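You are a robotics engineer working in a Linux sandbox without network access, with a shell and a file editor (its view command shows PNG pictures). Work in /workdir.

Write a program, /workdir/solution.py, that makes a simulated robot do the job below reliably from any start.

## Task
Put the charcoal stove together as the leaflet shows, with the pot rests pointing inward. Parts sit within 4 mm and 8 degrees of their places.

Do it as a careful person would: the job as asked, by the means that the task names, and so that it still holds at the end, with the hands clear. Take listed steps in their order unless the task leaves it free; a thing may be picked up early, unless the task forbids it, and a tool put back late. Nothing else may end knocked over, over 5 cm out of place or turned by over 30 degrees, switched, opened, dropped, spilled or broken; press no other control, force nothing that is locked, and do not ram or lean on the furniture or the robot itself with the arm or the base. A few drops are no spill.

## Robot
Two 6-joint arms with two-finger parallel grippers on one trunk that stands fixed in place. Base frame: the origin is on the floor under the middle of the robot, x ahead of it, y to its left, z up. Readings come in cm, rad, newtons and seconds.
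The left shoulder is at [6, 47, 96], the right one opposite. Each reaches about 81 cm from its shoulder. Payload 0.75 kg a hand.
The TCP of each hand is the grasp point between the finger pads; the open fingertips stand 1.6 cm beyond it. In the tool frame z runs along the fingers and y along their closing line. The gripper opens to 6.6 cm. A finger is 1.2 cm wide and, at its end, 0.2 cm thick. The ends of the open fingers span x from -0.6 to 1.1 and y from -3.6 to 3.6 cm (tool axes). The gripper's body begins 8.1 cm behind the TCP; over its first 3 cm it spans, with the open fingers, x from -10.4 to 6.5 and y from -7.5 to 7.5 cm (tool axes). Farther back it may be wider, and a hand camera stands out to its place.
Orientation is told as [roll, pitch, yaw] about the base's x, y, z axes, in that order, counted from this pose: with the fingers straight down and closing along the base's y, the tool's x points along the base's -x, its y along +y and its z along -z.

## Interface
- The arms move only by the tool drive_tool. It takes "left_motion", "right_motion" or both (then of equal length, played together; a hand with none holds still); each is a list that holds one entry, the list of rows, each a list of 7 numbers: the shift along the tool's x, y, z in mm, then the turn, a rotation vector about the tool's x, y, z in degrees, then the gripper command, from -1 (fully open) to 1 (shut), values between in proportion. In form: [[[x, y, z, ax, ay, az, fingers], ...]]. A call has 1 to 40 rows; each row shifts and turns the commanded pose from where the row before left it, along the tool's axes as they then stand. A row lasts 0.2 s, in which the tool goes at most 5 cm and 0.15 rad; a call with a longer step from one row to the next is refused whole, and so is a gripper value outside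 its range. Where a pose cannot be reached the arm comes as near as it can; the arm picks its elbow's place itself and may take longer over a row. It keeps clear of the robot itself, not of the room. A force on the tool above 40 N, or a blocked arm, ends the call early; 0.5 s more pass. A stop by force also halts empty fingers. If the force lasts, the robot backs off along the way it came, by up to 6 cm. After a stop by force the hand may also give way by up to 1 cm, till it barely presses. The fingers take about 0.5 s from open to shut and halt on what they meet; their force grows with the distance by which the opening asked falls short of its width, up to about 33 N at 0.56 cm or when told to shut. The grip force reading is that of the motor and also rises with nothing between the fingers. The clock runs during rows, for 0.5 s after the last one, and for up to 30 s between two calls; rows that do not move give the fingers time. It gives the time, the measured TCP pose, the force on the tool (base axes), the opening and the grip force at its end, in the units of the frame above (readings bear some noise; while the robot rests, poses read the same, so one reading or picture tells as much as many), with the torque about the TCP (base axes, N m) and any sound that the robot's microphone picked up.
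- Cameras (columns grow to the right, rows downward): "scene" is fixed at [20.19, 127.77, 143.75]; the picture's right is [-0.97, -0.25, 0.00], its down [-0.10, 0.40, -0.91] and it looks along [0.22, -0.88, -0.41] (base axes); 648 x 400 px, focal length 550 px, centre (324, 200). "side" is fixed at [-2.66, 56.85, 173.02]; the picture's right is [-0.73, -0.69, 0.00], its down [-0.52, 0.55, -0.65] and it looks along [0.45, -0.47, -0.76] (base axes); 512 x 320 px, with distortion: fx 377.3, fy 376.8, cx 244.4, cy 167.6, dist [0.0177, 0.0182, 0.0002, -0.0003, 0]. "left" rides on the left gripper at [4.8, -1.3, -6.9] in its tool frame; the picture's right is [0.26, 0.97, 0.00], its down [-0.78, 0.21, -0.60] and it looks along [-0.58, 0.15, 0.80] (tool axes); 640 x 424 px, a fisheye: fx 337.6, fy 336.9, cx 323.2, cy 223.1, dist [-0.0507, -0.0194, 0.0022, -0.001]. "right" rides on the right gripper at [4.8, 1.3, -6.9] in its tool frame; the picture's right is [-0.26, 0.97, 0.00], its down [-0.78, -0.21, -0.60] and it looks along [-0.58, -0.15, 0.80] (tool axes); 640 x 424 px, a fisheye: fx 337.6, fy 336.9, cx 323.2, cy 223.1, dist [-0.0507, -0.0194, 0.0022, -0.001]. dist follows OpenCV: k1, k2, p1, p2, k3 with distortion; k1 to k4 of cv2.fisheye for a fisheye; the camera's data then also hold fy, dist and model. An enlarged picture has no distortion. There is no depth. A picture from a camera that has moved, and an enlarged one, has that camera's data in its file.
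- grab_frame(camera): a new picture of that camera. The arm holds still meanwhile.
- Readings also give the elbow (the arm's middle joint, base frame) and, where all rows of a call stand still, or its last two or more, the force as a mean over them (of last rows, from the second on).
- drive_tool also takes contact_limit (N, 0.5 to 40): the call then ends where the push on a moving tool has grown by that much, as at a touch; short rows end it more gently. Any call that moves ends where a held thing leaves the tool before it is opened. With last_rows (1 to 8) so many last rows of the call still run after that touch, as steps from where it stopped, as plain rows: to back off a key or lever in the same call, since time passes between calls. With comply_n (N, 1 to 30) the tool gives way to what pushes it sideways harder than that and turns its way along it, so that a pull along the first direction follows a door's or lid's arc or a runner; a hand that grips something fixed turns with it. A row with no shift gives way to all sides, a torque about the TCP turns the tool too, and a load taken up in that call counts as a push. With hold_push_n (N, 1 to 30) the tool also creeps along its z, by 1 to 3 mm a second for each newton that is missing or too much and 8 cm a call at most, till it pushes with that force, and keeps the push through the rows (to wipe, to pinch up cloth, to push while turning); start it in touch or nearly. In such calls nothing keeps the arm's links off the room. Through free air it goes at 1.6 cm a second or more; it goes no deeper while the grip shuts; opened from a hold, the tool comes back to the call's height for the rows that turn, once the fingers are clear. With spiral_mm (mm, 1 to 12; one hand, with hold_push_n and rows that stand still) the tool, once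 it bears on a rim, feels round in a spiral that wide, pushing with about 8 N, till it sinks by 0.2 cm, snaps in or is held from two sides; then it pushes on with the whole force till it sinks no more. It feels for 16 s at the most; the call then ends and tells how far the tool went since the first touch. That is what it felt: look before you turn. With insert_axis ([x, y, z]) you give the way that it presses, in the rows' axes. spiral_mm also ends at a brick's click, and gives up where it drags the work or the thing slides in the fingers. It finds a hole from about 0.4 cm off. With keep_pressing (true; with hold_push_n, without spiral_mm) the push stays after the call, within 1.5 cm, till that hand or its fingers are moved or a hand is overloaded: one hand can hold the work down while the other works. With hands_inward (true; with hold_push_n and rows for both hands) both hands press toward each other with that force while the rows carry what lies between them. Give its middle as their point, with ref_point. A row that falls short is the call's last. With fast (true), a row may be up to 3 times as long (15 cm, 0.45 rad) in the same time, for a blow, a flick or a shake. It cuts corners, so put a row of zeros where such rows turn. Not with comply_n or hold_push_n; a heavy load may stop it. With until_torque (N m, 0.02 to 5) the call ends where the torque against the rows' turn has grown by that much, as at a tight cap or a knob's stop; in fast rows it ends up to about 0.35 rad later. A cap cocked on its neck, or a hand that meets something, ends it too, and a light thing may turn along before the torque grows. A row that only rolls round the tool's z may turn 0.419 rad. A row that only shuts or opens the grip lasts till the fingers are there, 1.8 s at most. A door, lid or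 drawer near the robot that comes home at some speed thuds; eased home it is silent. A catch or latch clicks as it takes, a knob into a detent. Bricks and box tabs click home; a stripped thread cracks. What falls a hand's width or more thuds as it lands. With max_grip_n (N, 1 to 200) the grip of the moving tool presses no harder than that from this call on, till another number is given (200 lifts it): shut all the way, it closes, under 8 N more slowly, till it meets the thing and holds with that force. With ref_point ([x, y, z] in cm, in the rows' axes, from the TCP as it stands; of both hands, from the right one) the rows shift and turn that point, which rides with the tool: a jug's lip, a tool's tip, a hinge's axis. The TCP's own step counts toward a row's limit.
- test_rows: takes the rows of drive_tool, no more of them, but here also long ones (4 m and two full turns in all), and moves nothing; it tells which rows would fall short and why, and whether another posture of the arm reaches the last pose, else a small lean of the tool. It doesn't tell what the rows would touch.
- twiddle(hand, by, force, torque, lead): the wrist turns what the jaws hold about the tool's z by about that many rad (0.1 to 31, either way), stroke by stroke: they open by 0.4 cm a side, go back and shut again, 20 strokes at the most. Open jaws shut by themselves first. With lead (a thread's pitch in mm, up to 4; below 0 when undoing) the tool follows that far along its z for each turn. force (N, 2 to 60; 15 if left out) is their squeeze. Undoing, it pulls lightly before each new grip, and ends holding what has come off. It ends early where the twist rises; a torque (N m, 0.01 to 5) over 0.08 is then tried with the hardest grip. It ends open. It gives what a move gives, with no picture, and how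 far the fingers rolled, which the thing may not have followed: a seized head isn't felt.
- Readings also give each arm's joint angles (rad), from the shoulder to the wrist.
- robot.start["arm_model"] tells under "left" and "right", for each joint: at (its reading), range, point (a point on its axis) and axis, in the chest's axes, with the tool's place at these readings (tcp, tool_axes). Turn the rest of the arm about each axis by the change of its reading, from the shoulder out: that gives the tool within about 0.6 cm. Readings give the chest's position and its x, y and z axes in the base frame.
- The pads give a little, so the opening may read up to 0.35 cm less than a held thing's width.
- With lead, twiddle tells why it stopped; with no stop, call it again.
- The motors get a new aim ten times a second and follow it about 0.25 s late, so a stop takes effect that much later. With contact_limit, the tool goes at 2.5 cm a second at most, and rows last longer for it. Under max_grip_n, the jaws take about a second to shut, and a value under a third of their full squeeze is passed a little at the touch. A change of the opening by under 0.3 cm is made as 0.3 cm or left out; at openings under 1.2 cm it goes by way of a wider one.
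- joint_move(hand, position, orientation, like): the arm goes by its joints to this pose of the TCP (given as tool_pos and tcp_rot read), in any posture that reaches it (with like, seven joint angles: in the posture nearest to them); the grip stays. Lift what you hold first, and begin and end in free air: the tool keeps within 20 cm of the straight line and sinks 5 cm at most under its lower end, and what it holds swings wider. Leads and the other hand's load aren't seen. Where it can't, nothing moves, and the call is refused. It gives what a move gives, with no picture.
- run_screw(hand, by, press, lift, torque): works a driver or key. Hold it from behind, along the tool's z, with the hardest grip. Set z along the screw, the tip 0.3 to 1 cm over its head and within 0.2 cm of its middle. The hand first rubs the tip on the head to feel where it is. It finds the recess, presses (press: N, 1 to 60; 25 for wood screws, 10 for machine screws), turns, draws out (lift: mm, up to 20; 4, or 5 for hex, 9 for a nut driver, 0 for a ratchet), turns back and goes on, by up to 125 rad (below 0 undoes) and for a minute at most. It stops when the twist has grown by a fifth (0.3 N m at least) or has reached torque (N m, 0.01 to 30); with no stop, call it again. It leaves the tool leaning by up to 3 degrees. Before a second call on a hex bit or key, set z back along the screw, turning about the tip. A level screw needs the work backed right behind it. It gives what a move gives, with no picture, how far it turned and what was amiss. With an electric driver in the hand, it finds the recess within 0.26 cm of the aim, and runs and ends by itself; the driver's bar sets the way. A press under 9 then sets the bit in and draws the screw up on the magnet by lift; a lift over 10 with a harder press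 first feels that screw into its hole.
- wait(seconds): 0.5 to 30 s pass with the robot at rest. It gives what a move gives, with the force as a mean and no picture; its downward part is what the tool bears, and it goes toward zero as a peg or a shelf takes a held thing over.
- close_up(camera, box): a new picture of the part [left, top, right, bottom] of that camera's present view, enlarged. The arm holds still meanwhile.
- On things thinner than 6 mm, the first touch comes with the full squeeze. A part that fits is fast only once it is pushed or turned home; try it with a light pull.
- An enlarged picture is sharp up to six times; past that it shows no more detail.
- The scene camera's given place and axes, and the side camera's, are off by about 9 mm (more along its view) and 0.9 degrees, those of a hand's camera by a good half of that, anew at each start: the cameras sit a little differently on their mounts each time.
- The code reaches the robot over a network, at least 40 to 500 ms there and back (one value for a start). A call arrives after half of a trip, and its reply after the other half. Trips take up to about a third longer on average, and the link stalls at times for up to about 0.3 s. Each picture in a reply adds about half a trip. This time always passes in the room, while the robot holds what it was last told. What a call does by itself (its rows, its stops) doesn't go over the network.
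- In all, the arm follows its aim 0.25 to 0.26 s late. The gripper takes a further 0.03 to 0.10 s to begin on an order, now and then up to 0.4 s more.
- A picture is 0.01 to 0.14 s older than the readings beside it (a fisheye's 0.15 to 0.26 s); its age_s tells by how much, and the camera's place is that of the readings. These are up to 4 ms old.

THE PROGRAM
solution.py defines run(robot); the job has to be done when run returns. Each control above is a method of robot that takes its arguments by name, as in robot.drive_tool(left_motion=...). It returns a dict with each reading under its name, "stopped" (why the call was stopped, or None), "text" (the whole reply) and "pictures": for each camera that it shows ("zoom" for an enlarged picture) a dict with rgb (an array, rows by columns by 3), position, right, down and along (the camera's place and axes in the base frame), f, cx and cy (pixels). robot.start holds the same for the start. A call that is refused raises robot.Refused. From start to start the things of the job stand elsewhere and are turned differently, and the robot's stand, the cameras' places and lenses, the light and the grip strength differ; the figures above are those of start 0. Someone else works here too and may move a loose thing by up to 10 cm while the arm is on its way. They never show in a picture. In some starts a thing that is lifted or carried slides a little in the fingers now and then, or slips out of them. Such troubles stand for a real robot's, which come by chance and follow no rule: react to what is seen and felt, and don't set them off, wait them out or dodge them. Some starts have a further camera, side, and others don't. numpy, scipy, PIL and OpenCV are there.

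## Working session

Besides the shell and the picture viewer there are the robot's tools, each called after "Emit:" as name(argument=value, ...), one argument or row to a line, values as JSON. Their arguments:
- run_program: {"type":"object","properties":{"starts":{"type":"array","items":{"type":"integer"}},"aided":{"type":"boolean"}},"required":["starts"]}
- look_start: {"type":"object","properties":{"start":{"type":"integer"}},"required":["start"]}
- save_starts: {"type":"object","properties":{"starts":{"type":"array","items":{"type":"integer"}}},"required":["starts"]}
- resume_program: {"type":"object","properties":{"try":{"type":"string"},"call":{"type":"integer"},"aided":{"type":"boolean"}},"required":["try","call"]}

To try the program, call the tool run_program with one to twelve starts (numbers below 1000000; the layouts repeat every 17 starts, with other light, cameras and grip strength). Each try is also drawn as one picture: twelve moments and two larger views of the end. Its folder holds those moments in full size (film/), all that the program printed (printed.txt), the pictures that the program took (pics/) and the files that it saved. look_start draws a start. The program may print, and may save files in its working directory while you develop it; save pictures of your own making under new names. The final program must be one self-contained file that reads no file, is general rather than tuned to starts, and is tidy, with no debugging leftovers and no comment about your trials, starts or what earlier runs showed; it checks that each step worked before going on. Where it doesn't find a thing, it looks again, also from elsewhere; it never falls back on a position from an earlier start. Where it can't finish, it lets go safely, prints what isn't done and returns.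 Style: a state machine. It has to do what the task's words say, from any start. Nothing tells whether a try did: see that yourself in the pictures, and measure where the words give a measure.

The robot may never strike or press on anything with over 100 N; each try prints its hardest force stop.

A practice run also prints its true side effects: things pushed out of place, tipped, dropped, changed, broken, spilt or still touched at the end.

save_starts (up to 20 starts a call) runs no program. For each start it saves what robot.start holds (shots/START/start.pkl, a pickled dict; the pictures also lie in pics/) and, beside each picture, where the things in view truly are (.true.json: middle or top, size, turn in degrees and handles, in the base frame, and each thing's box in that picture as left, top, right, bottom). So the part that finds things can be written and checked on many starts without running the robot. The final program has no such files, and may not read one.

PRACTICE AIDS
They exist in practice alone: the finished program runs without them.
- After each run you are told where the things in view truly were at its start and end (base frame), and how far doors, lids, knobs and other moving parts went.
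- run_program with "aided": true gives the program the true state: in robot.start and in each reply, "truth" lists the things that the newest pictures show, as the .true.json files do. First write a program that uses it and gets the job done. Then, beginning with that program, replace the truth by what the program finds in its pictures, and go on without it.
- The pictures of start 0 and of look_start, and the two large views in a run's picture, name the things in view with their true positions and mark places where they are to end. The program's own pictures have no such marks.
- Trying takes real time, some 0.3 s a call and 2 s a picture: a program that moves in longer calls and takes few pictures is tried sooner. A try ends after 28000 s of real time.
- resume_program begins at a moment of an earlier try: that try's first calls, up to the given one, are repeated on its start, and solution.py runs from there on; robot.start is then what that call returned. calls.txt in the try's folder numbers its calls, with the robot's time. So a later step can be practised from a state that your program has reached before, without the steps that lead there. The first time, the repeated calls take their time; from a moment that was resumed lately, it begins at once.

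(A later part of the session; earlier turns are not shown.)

View /workdir/pics/a.png

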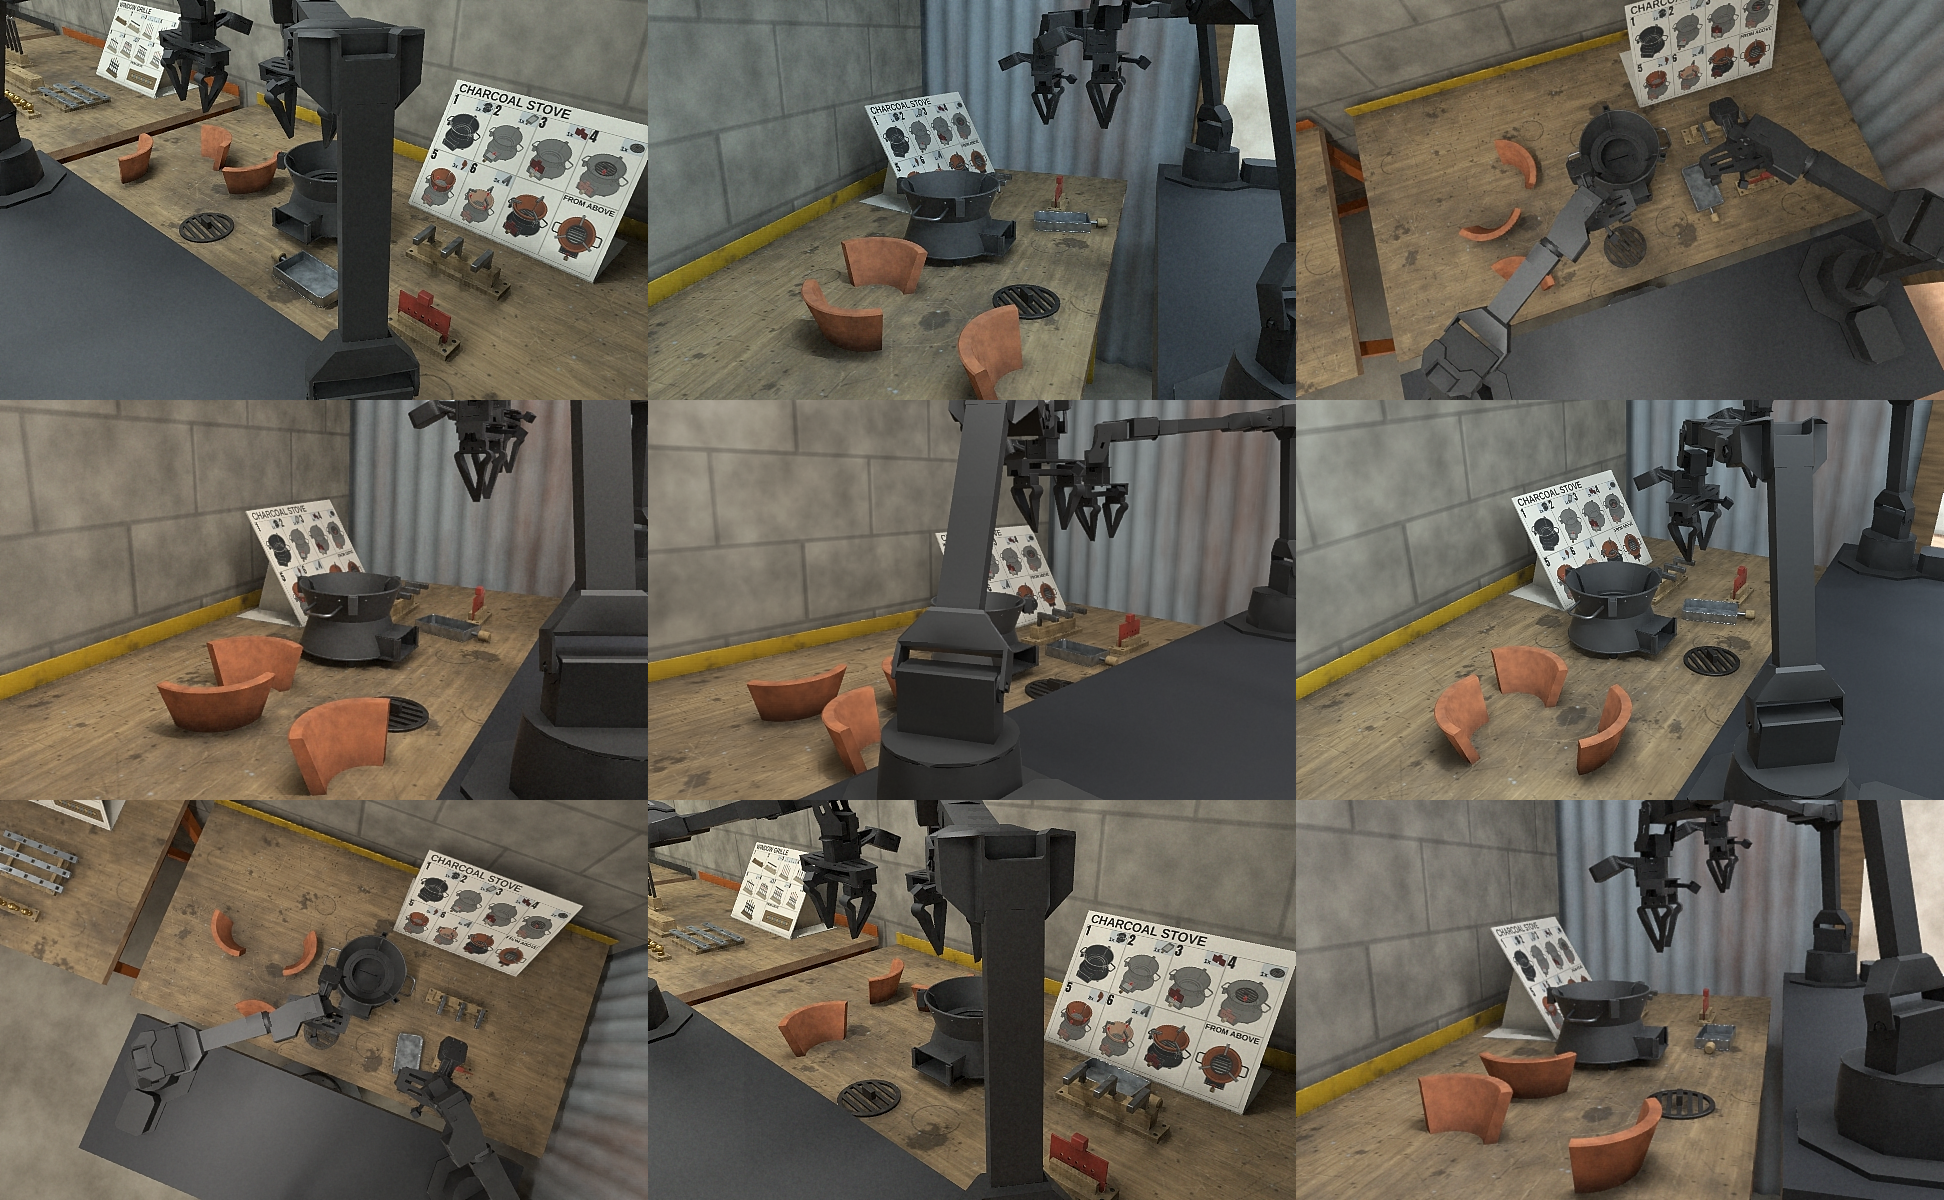

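```bash
cd /workdir; cat > solution.py <<'E'
import pickle, numpy as np
from PIL import Image
def run(robot):
    s=robot.start
    for t in s['truth']: print(t)
    for i,(c,b) in enumerate([('scene',[430,95,538,165]),('scene',[520,115,645,200]),('scene',[410,155,518,230]),('scene',[495,185,615,265]),('scene',[405,215,520,305]),('scene',[380,280,490,365]),('scene',[255,240,363,310]),('scene',[255,180,363,250]),('scene',[160,195,268,262])]):
        r=robot.close_up(camera=c,box=b)
        print(r['text'])
        Image.fromarray(r['pictures']['zoom']['rgb']).save(f'z{i}.png')
E
```

```text
(no output)
```

Emit:
run_program(
  starts=[1],
  aided=true,
)

```text
start 1: the program ran to its end; ended at 4 s after 9 calls; force stops 0; side effects: none; picture: runs/003_start1/film.png
truly, at the start (base frame, cm): ash pan middle [34.6, -10.7, 75.2], turned 177.0 degrees; air shutter middle [37.0, -35.0, 78.9], turned -90.0 degrees; cast grate middle [32.5, 16.6, 75.2], turned -100.0 degrees; clay lining middle [51.5, 22.4, 77.8], turned -96.0 degrees; clay lining middle [55.3, 42.3, 77.8], turned -18.0 degrees; clay lining middle [36.7, 50.2, 77.8], turned -50.0 degrees; pot rest middle [53.4, -24.0, 78.5], turned 0.0 degrees; pot rest middle [53.4, -30.0, 78.5], turned 0.0 degrees; pot rest middle [53.4, -36.0, 78.5], turned 0.0 degrees; stove body middle [53.5, 0.0, 81.3], turned -90.0 degrees
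truly, at the end (base frame, cm): ash pan middle [34.6, -10.7, 75.2], turned 177.0 degrees; air shutter middle [37.0, -35.0, 78.9], turned -90.0 degrees; cast grate middle [32.5, 16.6, 75.2], turned -100.0 degrees; clay lining middle [51.5, 22.4, 77.8], turned -96.0 degrees; clay lining middle [55.3, 42.3, 77.8], turned -18.0 degrees; clay lining middle [36.7, 50.2, 77.8], turned -50.0 degrees; pot rest middle [53.4, -24.0, 78.5], turned 0.0 degrees; pot rest middle [53.4, -30.0, 78.5], turned 0.0 degrees; pot rest middle [53.4, -36.0, 78.5], turned 0.0 degrees; stove body middle [53.5, 0.0, 81.3], turned -90.0 degrees
{'name': 'ash pan', 'centre': [34.6, -10.7, 75.2], 'size': [7.7, 17.2, 2.4], 'yaw': 177.0, 'tilt': 0, 'foot_top_z': [74.0, 76.4]}
{'name': 'air shutter', 'centre': [37.0, -35.0, 78.9], 'size': [9.4, 1.4, 7.4], 'yaw': -90.0, 'tilt': 0, 'foot_top_z': [75.2, 82.6]}
{'name': 'cast grate', 'centre': [32.5, 16.6, 75.2], 'size': [11.6, 11.6, 2.4], 'yaw': -100.0, 'tilt': 0, 'foot_top_z': [74.0, 76.4]}
{'name': 'clay lining', 'centre': [51.5, 22.4, 77.8], 'size': [6.9, 17.1, 7.6], 'yaw': -96.0, 'tilt': 0, 'foot_top_z': [74.0, 81.6]}
{'name': 'clay lining', 'centre': [55.3, 42.3, 77.8], 'size': [6.9, 17.1, 7.6], 'yaw': -18.0, 'tilt': 0, 'foot_top_z': [74.0, 81.6]}
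{'name': 'clay lining', 'centre': [36.7, 50.2, 77.8], 'size': [6.9, 17.1, 7.6], 'yaw': -50.0, 'tilt': 0, 'foot_top_z': [74.0, 81.6]}
{'name': 'pot rest', 'centre': [53.4, -24.0, 78.5], 'size': [6.1, 1.2, 6.4], 'yaw': 0.0, 'tilt': 3, 'foot_top_z': [75.1, 81.8]}
{'name': 'pot rest', 'centre': [53.4, -30.0, 78.5], 'size': [6.1, 1.2, 6.4], 'yaw': 0.0, 'tilt': 3, 'foot_top_z': [75.1, 81.8]}
{'name': 'pot rest', 'centre': [53.4, -36.0, 78.5], 'size': [6.1, 1.2, 6.4], 'yaw': 0.0, 'tilt': 3, 'foot_top_z': [75.1, 81.8]}
{'name': 'stove body', 'centre': [53.5, 0.0, 81.3], 'size': [28.0, 25.2, 14.6], 'yaw': -90.0, 'tilt': 0, 'foot_top_z': [74.0, 88.6]}
5.71 times; it has an f, cx and cy of its own
4.71 times; it has an f, cx and cy of its own
5.33 times; it has an f, cx and cy of its own
5.00 times; it has an f, cx and cy of its own
4.44 times; it has an f, cx and cy of its own
4.71 times; it has an f, cx and cy of its own
5.71 times; it has an f, cx and cy of its own
5.71 times; it has an f, cx and cy of its own
5.97 times; it has an f, cx and cy of its own
```

```bash
cd /workdir; mkdir -p dev; cat > dev/mont.py <<'E'
import sys
from PIL import Image
def mont(files,cols,out,scale=1.0):
    ims=[Image.open(f).convert('RGB') if isinstance(f,str) else Image.fromarray(f) for f in files]
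    if scale!=1: ims=[i.resize((int(i.width*scale),int(i.height*scale)),Image.LANCZOS) for i in ims]
    w=max(i.width for i in ims);h=max(i.height for i in ims)
    rows=(len(ims)+cols-1)//cols
    W=Image.new('RGB',(w*cols,h*rows))
    for k,i in enumerate(ims): W.paste(i,((k%cols)*w,(k//cols)*h))
    W.save(out)
if __name__=='__main__':
    mont(sys.argv[4:],int(sys.argv[2]),sys.argv[1],float(sys.argv[3]))
E
python3 dev/mont.py pics/a.png 2 1.3 runs/003_start1/z[0-3].png; python3 dev/mont.py pics/b.png 2 1 runs/003_start1/z[4-8].png
```

```text
(no output)
```

View /workdir/pics/a.png

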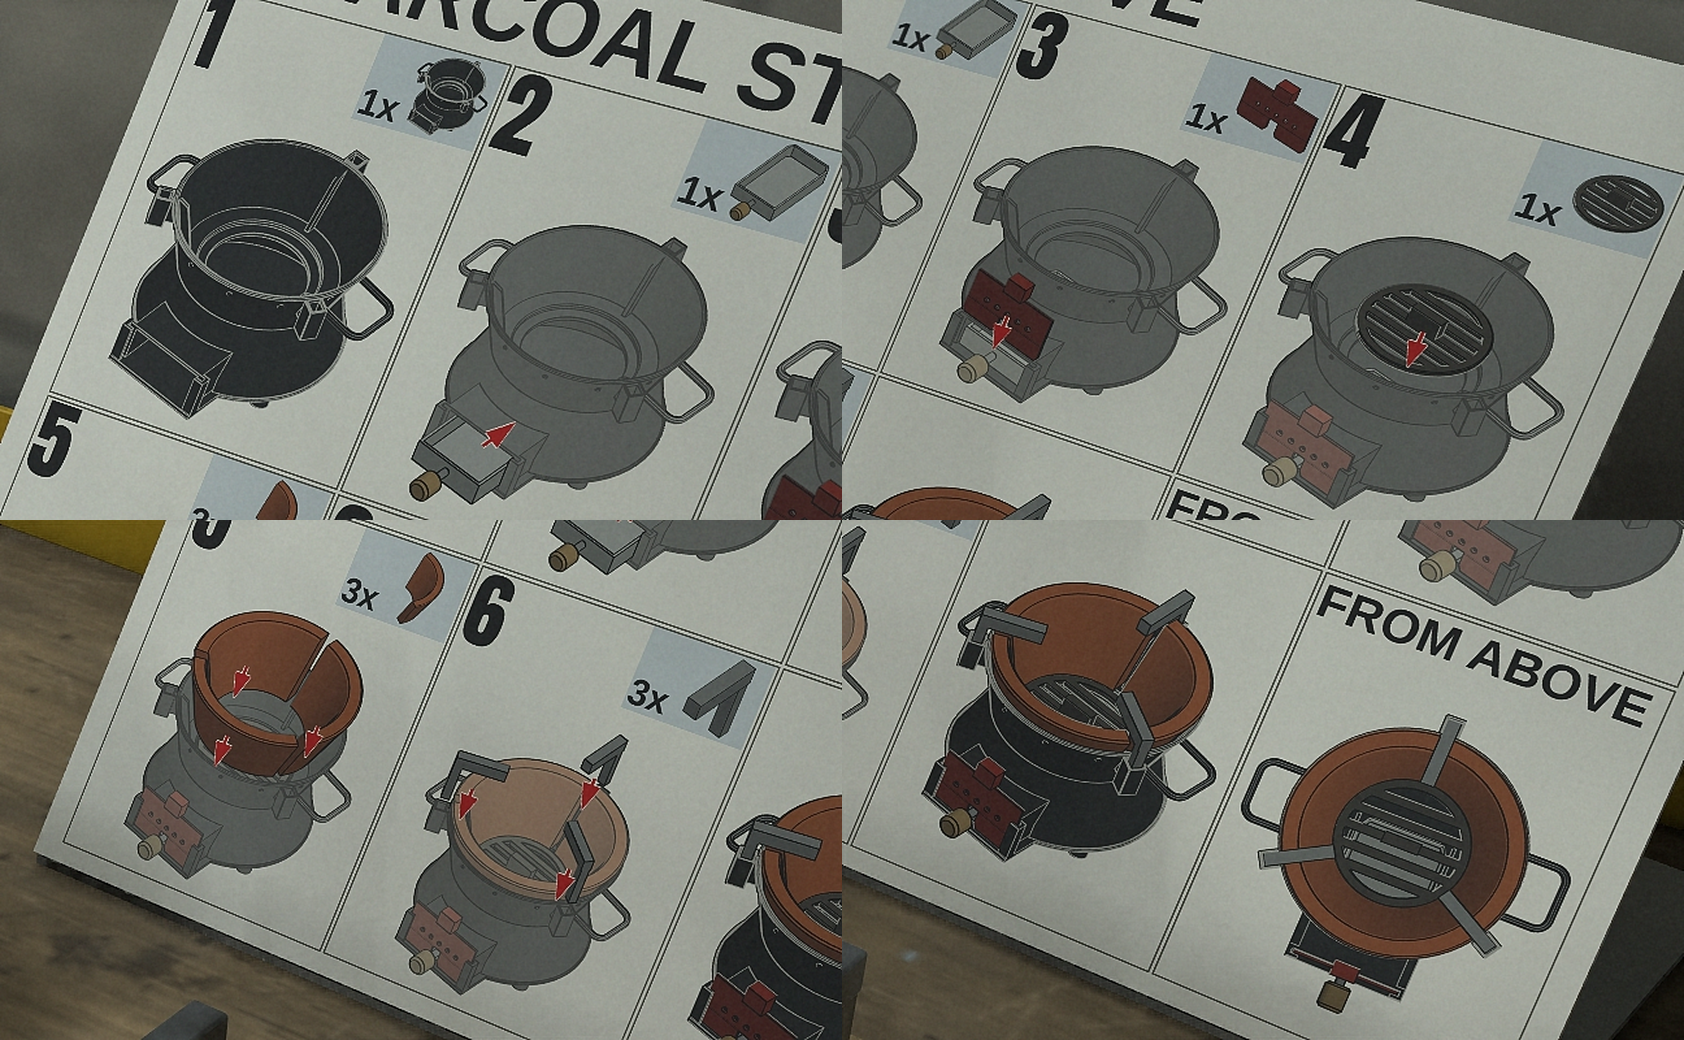

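View /workdir/pics/b.png

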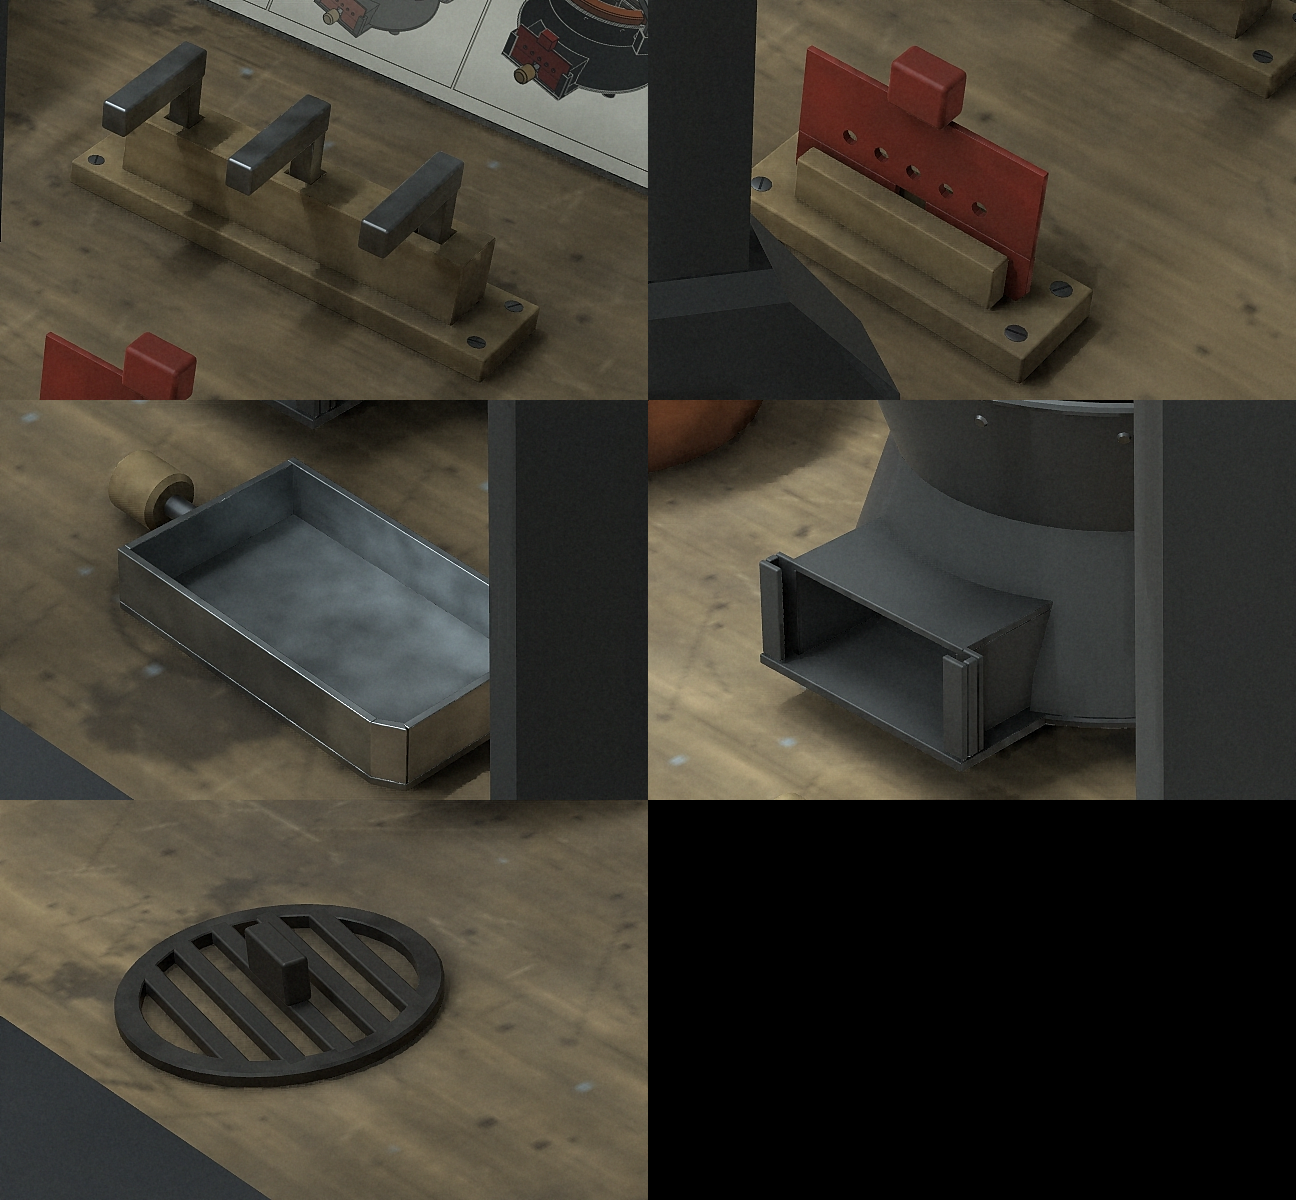

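```bash
cd /workdir; cat > solution.py <<'E'
import pickle, numpy as np, time, os, sys
from scipy.spatial.transform import Rotation as Rot
R0=np.diag([-1.,1,-1])
def pose(r,h):
    T=np.eye(4);T[:3,3]=r[h+'_tool_pos'];T[:3,:3]=Rot.from_euler('xyz',r[h+'_tcp_rot']).as_matrix()@R0;return T
def run(robot):
    print(os.getcwd(),os.cpu_count(),sys.version,os.path.exists('/workdir/dev/mont.py'))
    s=robot.start
    h='right'
    C=pose(s,h)
    first=[True]
    def go(p,rpy,n=None,g=-1,tag='',**kw):
        nonlocal C
        T=np.eye(4);T[:3,3]=p;T[:3,:3]=Rot.from_euler('xyz',rpy,degrees=True).as_matrix()@R0
        rv=Rot.from_matrix(C[:3,:3].T@T[:3,:3]).as_rotvec()
        n=n or int(max(np.linalg.norm(T[:3,3]-C[:3,3])/2.5,np.linalg.norm(rv)/.1))+1
        rows=[];P=C
        for i in range(1,n+1):
            Q=np.eye(4);Q[:3,:3]=C[:3,:3]@Rot.from_rotvec(rv*i/n).as_matrix();Q[:3,3]=C[:3,3]+(T[:3,3]-C[:3,3])*i/n
            D=np.linalg.inv(P)@Q;P=Q
            rows.append([*(D[:3,3]*10),*Rot.from_matrix(D[:3,:3]).as_rotvec(degrees=True),g])
        t=time.time()
        r=robot.drive_tool(**{h+'_motion':[[list(map(float,x)) for x in rows]]},**kw);C=T
        if first[0]: print(r.keys(),r['text'],list(r['pictures']));first[0]=False
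        M=pose(r,h)
        print(tag,'%.1f'%(time.time()-t),r['time'],np.round(p,2),'err',np.round(M[:3,3]-T[:3,3],2),np.round(Rot.from_matrix(M[:3,:3]@T[:3,:3].T).as_rotvec(degrees=True),1),r[h+'_ft_force'],r['stopped'])
        return r
    go([38,-22,98],[0,0,0])
    go([38,-22,98],[0,0,0],tag='still')
    r=robot.wait(seconds=2);print(r['text'])
    for k in range(1,9): go([38+.15*k,-22,98],[0,0,0],tag='x+')
    for k in range(7,-1,-1): go([38+.15*k,-22,98],[0,0,0],tag='x-')
    for k in range(1,9): go([38,-22,98+.15*k],[0,0,0],tag='z+')
    for k in range(7,-1,-1): go([38,-22,98+.15*k],[0,0,0],tag='z-')
    go([55,-22,98],[0,0,0])
    go([55,-22,103],[0,0,0])
    go([55,-22,98],[0,0,0])
    go([38,-22,98],[0,0,0])
    r=robot.test_rows(right_motion=[[[0,0,100,0,0,0,-1],[200,0,0,0,0,0,-1],[0,0,100,0,0,0,-1],[-900,0,0,0,0,0,-1]]]);print(r)
    t=time.time();r=robot.grab_frame(camera='right');print(time.time()-t,r['text'],r.keys())
    t=time.time();r=robot.close_up(camera='right',box=[200,100,400,232]);print(time.time()-t,r['text'],{k:v for k,v in r['pictures']['zoom'].items() if k!='rgb'},r['pictures']['zoom']['rgb'].shape)
    t=time.time();r=robot.close_up(camera='right',box=[0,0,640,424]);print(time.time()-t,r['text'],{k:v for k,v in r['pictures']['zoom'].items() if k!='rgb'},r['pictures']['zoom']['rgb'].shape)
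    t=time.time();r=robot.close_up(camera='right',box=[500,300,640,424]);print(time.time()-t,r['text'],{k:v for k,v in r['pictures']['zoom'].items() if k!='rgb'},r['pictures']['zoom']['rgb'].shape)
E
```

```text
(no output)
```

Emit:
run_program(
  starts=[1],
  aided=true,
)

```text
start 1: the program ran to its end; ended at 41 s after 44 calls; force stops 0; side effects: none; picture: runs/004_start1/film.png
truly, at the start (base frame, cm): ash pan middle [34.6, -10.7, 75.2], turned 177.0 degrees; air shutter middle [37.0, -35.0, 78.9], turned -90.0 degrees; cast grate middle [32.5, 16.6, 75.2], turned -100.0 degrees; clay lining middle [51.5, 22.4, 77.8], turned -96.0 degrees; clay lining middle [55.3, 42.3, 77.8], turned -18.0 degrees; clay lining middle [36.7, 50.2, 77.8], turned -50.0 degrees; pot rest middle [53.4, -24.0, 78.5], turned 0.0 degrees; pot rest middle [53.4, -30.0, 78.5], turned 0.0 degrees; pot rest middle [53.4, -36.0, 78.5], turned 0.0 degrees; stove body middle [53.5, 0.0, 81.3], turned -90.0 degrees
truly, at the end (base frame, cm): ash pan middle [34.6, -10.7, 75.2], turned 177.0 degrees; air shutter middle [37.0, -35.0, 78.9], turned -90.0 degrees; cast grate middle [32.5, 16.6, 75.2], turned -100.0 degrees; clay lining middle [51.5, 22.4, 77.8], turned -96.0 degrees; clay lining middle [55.3, 42.3, 77.8], turned -18.0 degrees; clay lining middle [36.7, 50.2, 77.8], turned -50.0 degrees; pot rest middle [53.4, -24.0, 78.5], turned 0.0 degrees; pot rest middle [53.4, -30.0, 78.5], turned 0.0 degrees; pot rest middle [53.4, -36.0, 78.5], turned 0.0 degrees; stove body middle [53.5, 0.0, 81.3], turned -90.0 degrees; stove leaflet middle [80.2, -29.5, 87.3], turned -91.0 degrees
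me': 'ash pan', 'centre': [34.6, -10.7, 75.2], 'size': [7.7, 17.2, 2.4], 'yaw': 177.0, 'tilt': 0, 'foot_top_z': [74.0, 76.4]}, {'name': 'air shutter', 'centre': [37.0, -35.0, 78.9], 'size': [9.4, 1.4, 7.4], 'yaw': -90.0, 'tilt': 0, 'foot_top_z': [75.2, 82.6]}, {'name': 'cast grate', 'centre': [32.5, 16.6, 75.2], 'size': [11.6, 11.6, 2.4], 'yaw': -100.0, 'tilt': 0, 'foot_top_z': [74.0, 76.4]}, {'name': 'clay lining', 'centre': [51.5, 22.4, 77.8], 'size': [6.9, 17.1, 7.6], 'yaw': -96.0, 'tilt': 0, 'foot_top_z': [74.0, 81.6]}, {'name': 'clay lining', 'centre': [55.3, 42.3, 77.8], 'size': [6.9, 17.1, 7.6], 'yaw': -18.0, 'tilt': 0, 'foot_top_z': [74.0, 81.6]}, {'name': 'clay lining', 'centre': [36.7, 50.2, 77.8], 'size': [6.9, 17.1, 7.6], 'yaw': -50.0, 'tilt': 0, 'foot_top_z': [74.0, 81.6]}, {'name': 'pot rest', 'centre': [53.4, -24.0, 78.5], 'size': [6.1, 1.2, 6.4], 'yaw': 0.0, 'tilt': 3, 'foot_top_z': [75.1, 81.8]}, {'name': 'pot rest', 'centre': [53.4, -30.0, 78.5], 'size': [6.1, 1.2, 6.4], 'yaw': 0.0, 'tilt': 3, 'foot_top_z': [75.1, 81.8]}, {'name': 'pot rest', 'centre': [53.4, -36.0, 78.5], 'size': [6.1, 1.2, 6.4], 'yaw': 0.0, 'tilt': 3, 'foot_top_z': [75.1, 81.8]}, {'name': 'stove body', 'centre': [53.5, 0.0, 81.3], 'size': [28.0, 25.2, 14.6], 'yaw': -90.0, 'tilt': 0, 'foot_top_z': [74.0, 88.6]}, {'name': 'stove leaflet', 'centre': [80.2, -29.5, 87.3], 'size': [42.0, 19.3, 26.5], 'yaw': -91.0, 'tilt': 0, 'foot_top_z': [74.0, 100.5]}], 'pictures': {}}
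0.889758825302124 taken dict_keys(['stopped', 'text', 'taken', 'truth', 'pictures'])
0.6924021244049072 2.90 times; it has an f, cx and cy of its own {'position': array([ 33.1 , -20.79, 102.95]), 'right': array([ 0.2524,  0.9677, -0.0026]), 'down': array([ 0.7805, -0.2019,  0.5917]), 'along': array([ 0.572 , -0.1514, -0.8061]), 'f': 978.5, 'cx': 399.8, 'cy': 506.5, 'age_s': 0.198} (640, 640, 3)
0.7459909915924072 0.44 times; it has an f, cx and cy of its own {'position': array([ 33.09, -20.79, 102.95]), 'right': array([ 0.2524,  0.9677, -0.0027]), 'down': array([ 0.7805, -0.2019,  0.5917]), 'along': array([ 0.5719, -0.1514, -0.8062]), 'f': 149.2, 'cx': 319.8, 'cy': 319.8, 'age_s': 0.193} (640, 640, 3)
0.6395361423492432 1.01 times; it has an f, cx and cy of its own {'position': array([ 33.09, -20.79, 102.95]), 'right': array([ 0.2524,  0.9677, -0.0027]), 'down': array([ 0.7805, -0.2019,  0.5917]), 'along': array([ 0.5719, -0.1514, -0.8062]), 'f': 340.2, 'cx': -89.7, 'cy': -89.7, 'age_s': 0.187} (640, 640, 3)
```

```bash
cd /workdir; d=$(ls -d runs/* | tail -1); cat $d/printed.txt; ls $d/pics | tail -12; head -5 $d/calls.txt
```

```text
/workdir/runs/004_start1 2 3.13.15 (main, Aug  5 2026, 12:25:43) [GCC 15.3.0] True
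dict_keys(['stopped', 'text', 'time', 'left_tool_pos', 'left_tcp_rot', 'left_ft_force', 'left_ft_torque', 'left_grip_width', 'left_gripper_force', 'left_joint angles', 'left_elbow', 'right_tool_pos', 'right_tcp_rot', 'right_ft_force', 'right_ft_torque', 'right_grip_width', 'right_gripper_force', 'right_joint angles', 'right_elbow', "right joints allow a turn about the tool's z of", 'chest position', 'chest axes', 'truth', 'pictures']) time: 1.6
left_tool_pos: [27.74, 8.38, 105.62]
left_tcp_rot: [0.015, 0.009, -0.003]
left_ft_force: [1.7, -2.9, 1.8]
left_ft_torque: [0.02, -0.01, 0.0]
left_grip_width: 6.6
left_gripper_force: 0.1
left_joint angles: [1.058, 0.309, 0.0, 1.168, 0.0, 1.684, 1.054]
left_elbow: [13.29, 34.1, 122.8]
right_tool_pos: [38.13, -21.97, 98.45]
right_tcp_rot: [0.009, -0.011, -0.003]
right_ft_force: [-0.1, 0.9, 1.8]
right_ft_torque: [-0.01, 0.04, -0.03]
right_grip_width: 6.6
right_gripper_force: 0.0
right_joint angles: [0.661, 0.176, 0.0, 1.599, 0.002, 1.354, 0.665]
right_elbow: [14.8, -40.21, 124.49]
right joints allow a turn about the tool's z of: [2.269, -3.665]
chest position: [-0.01, 0.0, 95.99]
chest axes: [[1.0, 0.0, 0.0], [0.0, 1.0, 0.0], [0.0, 0.0, 1.0]] []
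 0.8 1.6 [ 38 -22  98] err [0.13 0.03 0.45] [ 0.5 -0.6 -0.2] [-0.1, 0.9, 1.8] None
still 0.4 2.5 [ 38 -22  98] err [0.13 0.03 0.41] [ 0.5 -0.6 -0.2] [0.7, 0.8, 1.6] None
time: 5.2
left_tool_pos: [27.73, 8.4, 105.6]
left_tcp_rot: [0.015, 0.009, -0.003]
left_ft_force: [1.4, -2.9, 0.6]
left_mean force: [1.23, -2.31, 1.52]
left_ft_torque: [0.03, -0.06, 0.0]
left_grip_width: 6.6
left_gripper_force: 0.0
left_joint angles: [1.058, 0.309, 0.0, 1.168, 0.0, 1.682, 1.054]
left_elbow: [13.29, 34.1, 122.8]
right_tool_pos: [38.11, -21.98, 98.32]
right_tcp_rot: [0.009, -0.009, -0.003]
right_ft_force: [0.1, 0.3, 0.8]
right_mean force: [0.36, 0.56, 1.46]
right_ft_torque: [-0.02, 0.01, -0.05]
right_grip_width: 6.6
right_gripper_force: 0.0
right_joint angles: [0.661, 0.176, 0.0, 1.602, 0.002, 1.353, 0.663]
right_elbow: [14.8, -40.21, 124.49]
chest position: [-0.01, 0.0, 95.99]
chest axes: [[1.0, 0.0, 0.0], [0.0, 1.0, 0.0], [0.0, 0.0, 1.0]]
x+ 0.5 6.0 [ 38.15 -22.    98.  ] err [-0.02  0.02  0.25] [ 0.4 -0.4 -0.2] [-1.6, -0.8, -0.3] None
x+ 0.4 6.9 [ 38.3 -22.   98. ] err [-0.2   0.    0.13] [ 0.2 -0.2 -0.2] [-2.1, -1.2, -0.1] None
x+ 0.4 7.8 [ 38.45 -22.    98.  ] err [-0.34  0.01 -0.06] [ 0.   0.1 -0.1] [-3.5, -2.2, -0.9] None
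x+ 0.4 8.6 [ 38.6 -22.   98. ] err [-0.33  0.   -0.1 ] [0.  0.1 0. ] [-2.5, -1.2, -1.5] None
x+ 0.4 9.5 [ 38.75 -22.    98.  ] err [-0.34  0.03 -0.09] [ 0.   0.1 -0.1] [-3.7, -2.1, -1.1] None
x+ 0.4 10.4 [ 38.9 -22.   98. ] err [-0.33  0.04  0.01] [ 0.   0.1 -0.1] [-3.0, -2.5, -0.6] None
x+ 0.5 11.2 [ 39.05 -22.    98.  ] err [-0.29  0.07  0.01] [0.  0.1 0. ] [-3.7, -2.3, -1.3] None
x+ 0.4 12.1 [ 39.2 -22.   98. ] err [-0.33  0.04  0.  ] [0.  0.1 0. ] [-3.7, -1.5, -0.8] None
x- 0.4 13.0 [ 39.05 -22.    98.  ] err [-0.17  0.04  0.01] [0.  0.1 0. ] [-2.1, -0.9, 0.0] None
x- 0.4 13.8 [ 38.9 -22.   98. ] err [-0.01  0.04  0.01] [0.1 0.  0. ] [0.7, 1.3, 0.6] None
x- 0.4 14.7 [ 38.75 -22.    98.  ] err [0.16 0.05 0.  ] [0.1 0.  0. ] [3.0, 1.9, 1.5] None
x- 0.4 15.6 [ 38.6 -22.   98. ] err [ 0.21  0.01 -0.14] [0.  0.1 0. ] [3.9, 2.2, 0.3] None
x- 0.5 16.4 [ 38.45 -22.    98.  ] err [ 0.25  0.05 -0.27] [-0.1  0.2  0. ] [3.6, 2.1, 0.5] None
x- 0.4 17.3 [ 38.3 -22.   98. ] err [ 0.24 -0.08 -0.46] [-0.2  0.4  0. ] [3.2, 1.8, 0.3] None
x- 0.4 18.2 [ 38.15 -22.    98.  ] err [ 0.18  0.02 -0.42] [-0.2  0.4  0. ] [3.8, 2.5, 0.1] None
x- 0.4 19.0 [ 38. -22.  98.] err [ 0.24 -0.04 -0.36] [-0.2  0.4  0. ] [3.7, 1.7, 0.1] None
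z+ 0.4 19.9 [ 38.   -22.    98.15] err [ 0.19 -0.07 -0.53] [-0.3  0.5  0. ] [3.4, 0.8, -0.4] None
z+ 0.4 20.8 [ 38.  -22.   98.3] err [ 0.15 -0.08 -0.66] [-0.4  0.6  0. ] [1.5, 0.1, -1.7] None
z+ 0.5 21.6 [ 38.   -22.    98.45] err [ 0.08 -0.14 -0.7 ] [-0.4  0.6  0. ] [2.1, 0.7, -1.0] None
z+ 0.4 22.5 [ 38.  -22.   98.6] err [-0.01 -0.18 -0.85] [-0.6  0.9  0. ] [0.3, -0.3, -2.2] None
z+ 0.4 23.3 [ 38.   -22.    98.75] err [-0.07 -0.23 -0.95] [-0.7  1.   0. ] [0.0, -0.7, -2.1] None
z+ 0.4 24.2 [ 38.  -22.   98.9] err [-0.03 -0.22 -0.89] [-0.7  1.   0. ] [-0.3, 0.3, -2.2] None
z+ 0.4 25.1 [ 38.   -22.    99.05] err [-0.01 -0.2  -0.79] [-0.6  0.9  0. ] [-1.1, -1.6, -1.7] None
z+ 0.4 25.9 [ 38.  -22.   99.2] err [ 0.01 -0.18 -0.79] [-0.6  0.9  0. ] [0.8, -0.3, -2.6] None
z- 0.5 26.8 [ 38.   -22.    99.05] err [ 0.04 -0.15 -0.62] [-0.5  0.8  0. ] [1.0, 0.5, -0.4] None
z- 0.4 27.7 [ 38.  -22.   98.9] err [ 0.14 -0.06 -0.45] [-0.3  0.5  0. ] [3.3, 2.0, 0.6] None
z- 0.4 28.5 [ 38.   -22.    98.75] err [ 0.23  0.   -0.28] [-0.1  0.2  0. ] [2.5, 2.6, 0.2] None
z- 0.5 29.6 [ 38.  -22.   98.6] err [ 0.27  0.03 -0.14] [0.  0.1 0. ] [2.1, 2.3, 0.0] None
z- 0.4 30.5 [ 38.   -22.    98.45] err [ 0.2   0.02 -0.17] [0.  0.1 0. ] [3.9, 1.2, 0.7] None
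z- 0.4 31.3 [ 38.  -22.   98.3] err [ 0.22  0.05 -0.05] [0.1 0.  0. ] [2.6, 2.0, 1.1] None
z- 0.5 32.2 [ 38.   -22.    98.15] err [0.22 0.06 0.04] [0.1 0.  0. ] [1.9, 1.6, 0.8] None
z- 0.4 33.1 [ 38. -22.  98.] err [ 0.17  0.   -0.05] [ 0.1  0.1 -0. ] [2.2, 1.6, 1.7] None
 0.9 35.1 [ 55 -22  98] err [0.04 0.28 0.06] [ 0.2  0.1 -0.3] [-7.6, -4.7, -2.1] None
 0.6 36.4 [ 55 -22 103] err [ 0.    0.23 -2.87] [-0.3  1.2 -0.2] [2.8, 2.1, -0.3] None
 0.7 37.7 [ 55 -22  98] err [-0.1   0.19 -1.96] [ 0.3  0.1 -0.2] [0.6, 0.8, -0.6] None
 0.9 39.8 [ 38 -22  98] err [ 0.03 -0.01 -2.04] [-0.   0.4  0.1] [4.4, 3.0, 0.4] None
{'stopped': None, 'text': "right hand would fall short: row 3, 4 (row 3: the arm would meet the robot's body; short by 8.9 cm and 0.0 rad; no clear posture reaches the last pose from here)", 'right hand would fall short': "row 3, 4 (row 3: the arm would meet the robot's body; short by 8.9 cm and 0.0 rad; no clear posture reaches the last pose from here)", 'truth': [{'name': 'ash pan', 'centre': [34.6, -10.7, 75.2], 'size': [7.7, 17.2, 2.4], 'yaw': 177.0, 'tilt': 0, 'foot_top_z': [74.0, 76.4]}, {'name': 'air shutter', 'centre': [37.0, -35.0, 78.9], 'size': [9.4, 1.4, 7.4], 'yaw': -90.0, 'tilt': 0, 'foot_top_z': [75.2, 82.6]}, {'name': 'cast grate', 'centre': [32.5, 16.6, 75.2], 'size': [11.6, 11.6, 2.4], 'yaw': -100.0, 'tilt': 0, 'foot_top_z': [74.0, 76.4]}, {'name': 'clay lining', 'centre': [51.5, 22.4, 77.8], 'size': [6.9, 17.1, 7.6], 'yaw': -96.0, 'tilt': 0, 'foot_top_z': [74.0, 81.6]}, {'name': 'clay lining', 'centre': [55.3, 42.3, 77.8], 'size': [6.9, 17.1, 7.6], 'yaw': -18.0, 'tilt': 0, 'foot_top_z': [74.0, 81.6]}, {'name': 'clay lining', 'centre': [36.7, 50.2, 77.8], 'size': [6.9, 17.1, 7.6], 'yaw': -50.0, 'tilt': 0, 'foot_top_z': [74.0, 81.6]}, {'name': 'pot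 rest', 'centre': [53.4, -24.0, 78.5], 'size': [6.1, 1.2, 6.4], 'yaw': 0.0, 'tilt': 3, 'foot_top_z': [75.1, 81.8]}, {'name': 'pot rest', 'centre': [53.4, -30.0, 78.5], 'size': [6.1, 1.2, 6.4], 'yaw': 0.0, 'tilt': 3, 'foot_top_z': [75.1, 81.8]}, {'name': 'pot rest', 'centre': [53.4, -36.0, 78.5], 'size': [6.1, 1.2, 6.4], 'yaw': 0.0, 'tilt': 3, 'foot_top_z': [75.1, 81.8]}, {'name': 'stove body', 'centre': [53.5, 0.0, 81.3], 'size': [28.0, 25.2, 14.6], 'yaw': -90.0, 'tilt': 0, 'foot_top_z': [74.0, 88.6]}, {'name': 'stove leaflet', 'centre': [80.2, -29.5, 87.3], 'size': [42.0, 19.3, 26.5], 'yaw': -91.0, 'tilt': 0, 'foot_top_z': [74.0, 100.5]}], 'pictures': {}}
0.889758825302124 taken dict_keys(['stopped', 'text', 'taken', 'truth', 'pictures'])
0.6924021244049072 2.90 times; it has an f, cx and cy of its own {'position': array([ 33.1 , -20.79, 102.95]), 'right': array([ 0.2524,  0.9677, -0.0026]), 'down': array([ 0.7805, -0.2019,  0.5917]), 'along': array([ 0.572 , -0.1514, -0.8061]), 'f': 978.5, 'cx': 399.8, 'cy': 506.5, 'age_s': 0.198} (640, 640, 3)
0.7459909915924072 0.44 times; it has an f, cx and cy of its own {'position': array([ 33.09, -20.79, 102.95]), 'right': array([ 0.2524,  0.9677, -0.0027]), 'down': array([ 0.7805, -0.2019,  0.5917]), 'along': array([ 0.5719, -0.1514, -0.8062]), 'f': 149.2, 'cx': 319.8, 'cy': 319.8, 'age_s': 0.193} (640, 640, 3)
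0.6395361423492432 1.01 times; it has an f, cx and cy of its own {'position': array([ 33.09, -20.79, 102.95]), 'right': array([ 0.2524,  0.9677, -0.0027]), 'down': array([ 0.7805, -0.2019,  0.5917]), 'along': array([ 0.5719, -0.1514, -0.8062]), 'f': 340.2, 'cx': -89.7, 'cy': -89.7, 'age_s': 0.187} (640, 640, 3)
000_scene.json
000_scene.png
000_side.json
000_side.png
048_right.json
048_right.png
049_zoom.json
049_zoom.png
050_zoom.json
050_zoom.png
051_zoom.json
051_zoom.png
1 1.6 s drive_tool
2 2.5 s drive_tool
3 5.2 s wait
4 6.0 s drive_tool
5 6.9 s drive_tool
```

```bash
cd /workdir; cat > dev/kin0.py <<'E'
import pickle, numpy as np, time, os, sys
from scipy.spatial.transform import Rotation as Rot
np.set_printoptions(precision=2,suppress=True,linewidth=200)
R0=np.diag([-1.,1,-1])
def se3(R=None,p=None):
    T=np.eye(4)
    if R is not None: T[:3,:3]=R
    if p is not None: T[:3,3]=p
    return T
def Rx(a): c,s=np.cos(a),np.sin(a);return np.array([[1,0,0],[0,c,-s],[0,s,c]])
def Ry(a): c,s=np.cos(a),np.sin(a);return np.array([[c,0,s],[0,1,0],[-s,0,c]])
def Rz(a): c,s=np.cos(a),np.sin(a);return np.array([[c,-s,0],[s,c,0],[0,0,1]])
inv=np.linalg.inv
rad=np.radians
def pose(r,h): return se3(Rot.from_euler('xyz',r[h+'_tcp_rot']).as_matrix()@R0,r[h+'_tool_pos'])
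def joints(r,h): return np.delete(np.array(r[h+'_joint angles']),2)
L1,L2,L3=30.594,30.0,19.98
def fk(h,q):
    s=1 if h=='right' else -1
    R=Rz(s*q[0])@Ry(q[1]+0.1974)
    p=np.array([6,-47*s,96.])+R[:,2]*L1
    R=R@Ry(q[2]);p=p+R[:,2]*L2
    R=R@Rz(s*q[3])@Ry(q[4]);p=p+R[:,2]*L3
    R=R@Rz(s*q[5])
    return se3(R,p)
def ik(h,T,q0=None):
    s=1 if h=='right' else -1
    w=T[:3,3]-L3*T[:3,2]-[6,-47*s,96.]
    d=np.linalg.norm(w)
    a=np.arctan2(w[1],w[0])
    e=np.arccos(np.clip((d*d-L1*L1-L2*L2)/(2*L1*L2),-1,1))
    b=np.arctan2(np.hypot(w[0],w[1]),w[2])-np.arctan2(L2*np.sin(e),L1+L2*np.cos(e))
    W=(Rz(a)@Ry(b+e)).T@T[:3,:3]
    out=[]
    for f in (1,-1):
        out.append(np.array([s*a,b-0.1974,e,s*np.arctan2(f*W[1,2],f*W[0,2]),f*np.arccos(np.clip(W[2,2],-1,1)),s*np.arctan2(f*W[2,1],-f*W[2,0])]))
    return out[0] if q0 is None else min(out,key=lambda q:np.abs(q-q0).sum())
def tool(p,az=0,tilt=0,roll=0):
    return se3(Rz(rad(az))@Ry(-rad(tilt))@R0@Rz(rad(roll)),p)
class Arm:
    def __init__(s,robot,h):
        s.robot,s.h=robot,h;s.r=robot.start;s.C=pose(s.r,h);s.g=-1
    @property
    def M(s): return pose(s.r,s.h)
    @property
    def q(s): return joints(s.r,s.h)
    def path(s,Ts,**kw):
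        for k in range(0,len(Ts),40):
            rows=[]
            for Q in Ts[k:k+40]:
                D=inv(s.C)@Q;s.C=Q
                rows.append([float(x) for x in (*(D[:3,3]*10),*Rot.from_matrix(D[:3,:3]).as_rotvec(degrees=True),s.g)])
            s.r=s.robot.drive_tool(**{s.h+'_motion':[rows]},**kw)
            if s.r['stopped']: print('STOP',s.r['stopped']);s.C=s.M;break
        return s.r
    def go(s,T,step=2.5,hold=0,**kw):
        C=s.C
        rv=Rot.from_matrix(C[:3,:3].T@T[:3,:3]).as_rotvec()
        n=int(max(np.linalg.norm(T[:3,3]-C[:3,3])/step,np.linalg.norm(rv)/.12))+1
        return s.path([se3(C[:3,:3]@Rot.from_rotvec(rv*i/n).as_matrix(),C[:3,3]+(T[:3,3]-C[:3,3])*i/n) for i in range(1,n+1)]+[T]*hold,**kw)
    def grip(s,g,**kw):
        s.g=g;return s.path([s.C]*2,**kw)
    def rep(s,tag=''):
        print(tag,s.r['time'],s.M[:3,3],'err',s.M[:3,3]-s.C[:3,3],'dq',np.round(1000*(s.q-ik(s.h,s.C,s.q))),s.r[s.h+'_ft_force'],s.r[s.h+'_grip_width'],[k for k in s.r if not k.startswith(('left_','right_','chest')) and k not in('stopped','text','time','truth','pictures') and 'allow' not in k])
E
python3 - <<'E'
import sys;sys.path.insert(0,'/workdir/dev')
from kin0 import *
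for s in range(0,17,2):
    st=pickle.load(open(f'/workdir/shots/{s}/start.pkl','rb'))
    for h in('left','right'):
        q=joints(st,h);D=inv(pose(st,h))@fk(h,q)
        P=np.array(st['arm_model'][h]['point'])
        print(D[:3,3],Rot.from_matrix(D[:3,:3]).as_rotvec(degrees=True),(ik(h,pose(st,h))-q)*1000,np.array([np.linalg.norm(P[3]-P[1]),np.linalg.norm(P[5]-P[3]),np.linalg.norm(P[5]-st['arm_model'][h]['tcp'])]))
E
```

```text
[1.9  3.32 5.56] [-9.84  5.72 -0.01] [   0.46   -3.21 -194.44    0.89   -0.92    0.45] [30.59 29.99 19.97]
[3.76 4.05 5.29] [-8.27  7.86 -0.21] [  -2.26   -2.48 -195.47    1.34   -1.07    0.96] [30.59 30.   19.97]
[1.61 3.02 5.53] [-9.94  5.53  0.  ] [   1.39   -2.41 -194.39   -1.3    -1.79    1.07] [30.58 30.   19.98]
[ 4.24 -2.37  5.43] [ 5.5   9.85 -0.05] [   0.09   -1.99 -194.21   -0.3    -0.65    1.01] [30.59 30.   19.97]
[1.63 2.86 5.48] [-9.75  5.68  0.06] [   0.74   -0.22 -196.64   -1.83    0.      1.66] [30.59 30.   19.97]
[ 2.01 -2.43  5.52] [8.74 7.35 0.01] [   0.4    -2.68 -195.69    1.     -0.95    0.5 ] [30.58 30.   19.97]
[2.8  3.7  5.54] [-8.94  7.09 -0.02] [   2.17   -2.66 -195.8    -2.49   -0.76    2.06] [30.59 30.   19.98]
[ 2.29 -2.74  5.57] [ 8.81  7.29 -0.05] [  -0.66   -3.27 -195.24    0.52   -1.04    0.3 ] [30.58 30.   19.97]
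[1.39 2.59 5.46] [-9.92  5.45  0.05] [   0.52   -2.06 -194.37    0.39   -1.2     1.49] [30.58 30.01 19.98]
[ 2.37 -2.85  5.57] [ 8.67  7.36 -0.05] [   0.83   -1.49 -197.25   -1.49    0.18    1.78] [30.58 30.   19.97]
[2.52 3.02 5.53] [-8.71  7.19  0.1 ] [  -0.95   -2.26 -194.38   -0.1    -0.46    1.1 ] [30.59 30.01 19.97]
[ 3.83 -3.31  5.38] [7.39 8.65 0.03] [   0.41   -2.33 -193.76   -2.03   -2.46    0.3 ] [30.58 30.   19.97]
[1.73 2.98 5.48] [-9.79  5.66  0.11] [  -0.05   -1.21 -194.68   -0.77   -1.46    1.73] [30.58 30.   19.97]
[ 3.73 -3.31  5.45] [ 7.56  8.53 -0.02] [  -0.28   -2.55 -195.07   -0.33   -1.26    0.46] [30.58 30.   19.97]
[1.85 3.35 5.54] [-9.99  5.54 -0.01] [  -0.07   -1.75 -195.55   -0.64   -2.08   -0.05] [30.58 30.   19.98]
[ 3.67 -3.31  5.41] [7.59 8.4  0.01] [  -0.07   -1.58 -194.45    0.3    -1.52   -0.21] [30.59 30.   19.97]
[1.98 3.42 5.57] [-9.9   5.73  0.06] [  -0.08   -3.27 -194.36   -0.66   -1.96    0.79] [30.58 30.   19.97]
[3.18 2.98 5.48] [-7.67  8.28 -0.12] [  -0.94   -0.71 -195.88    0.68   -0.42    1.16] [30.59 30.01 19.97]
```

```bash
cd /workdir; sed -i 's/R=R@Ry(q\[2\]);/R=R@Ry(q[2]-0.1974);/; s/b-0.1974,e,s/b-0.1974,e+0.1974,s/' dev/kin0.py; cat dev/kin0.py - > solution.py <<'E'
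from PIL import Image
def run(robot):
    A=Arm(robot,'right');B=Arm(robot,'left')
    def snap(n,c,b=None):
        r=robot.close_up(camera=c,box=b) if b else robot.grab_frame(camera=c)
        Image.fromarray(list(r['pictures'].values())[0]['rgb']).save(n+'.png')
        print([ (t['centre'],t['yaw'],t['tilt']) for t in r['truth'] if t['name']=='stove body'])
    B.go(tool([35,30,100]));B.rep()
    for z in (98,99,100,101,102,103,104,103,102,101,100,99,98,97,102,102,102,97,97):
        A.go(tool([55,-22,z]));A.rep()
    A.C=A.M
    A.grip(1);A.rep()
    A.go(tool([48.4,-3.5,96],45,25));A.rep()
    snap('a','right')
    A.go(tool([48.4,-3.5,87],45,25));A.rep()
    snap('b','right')
    for k in range(1,8):
        A.go(tool([48.4-.866*k,-3.5-.5*k,87],45,25),step=.5);A.rep()
    snap('c','right');snap('d','side')
E
```

```text
(no output)
```

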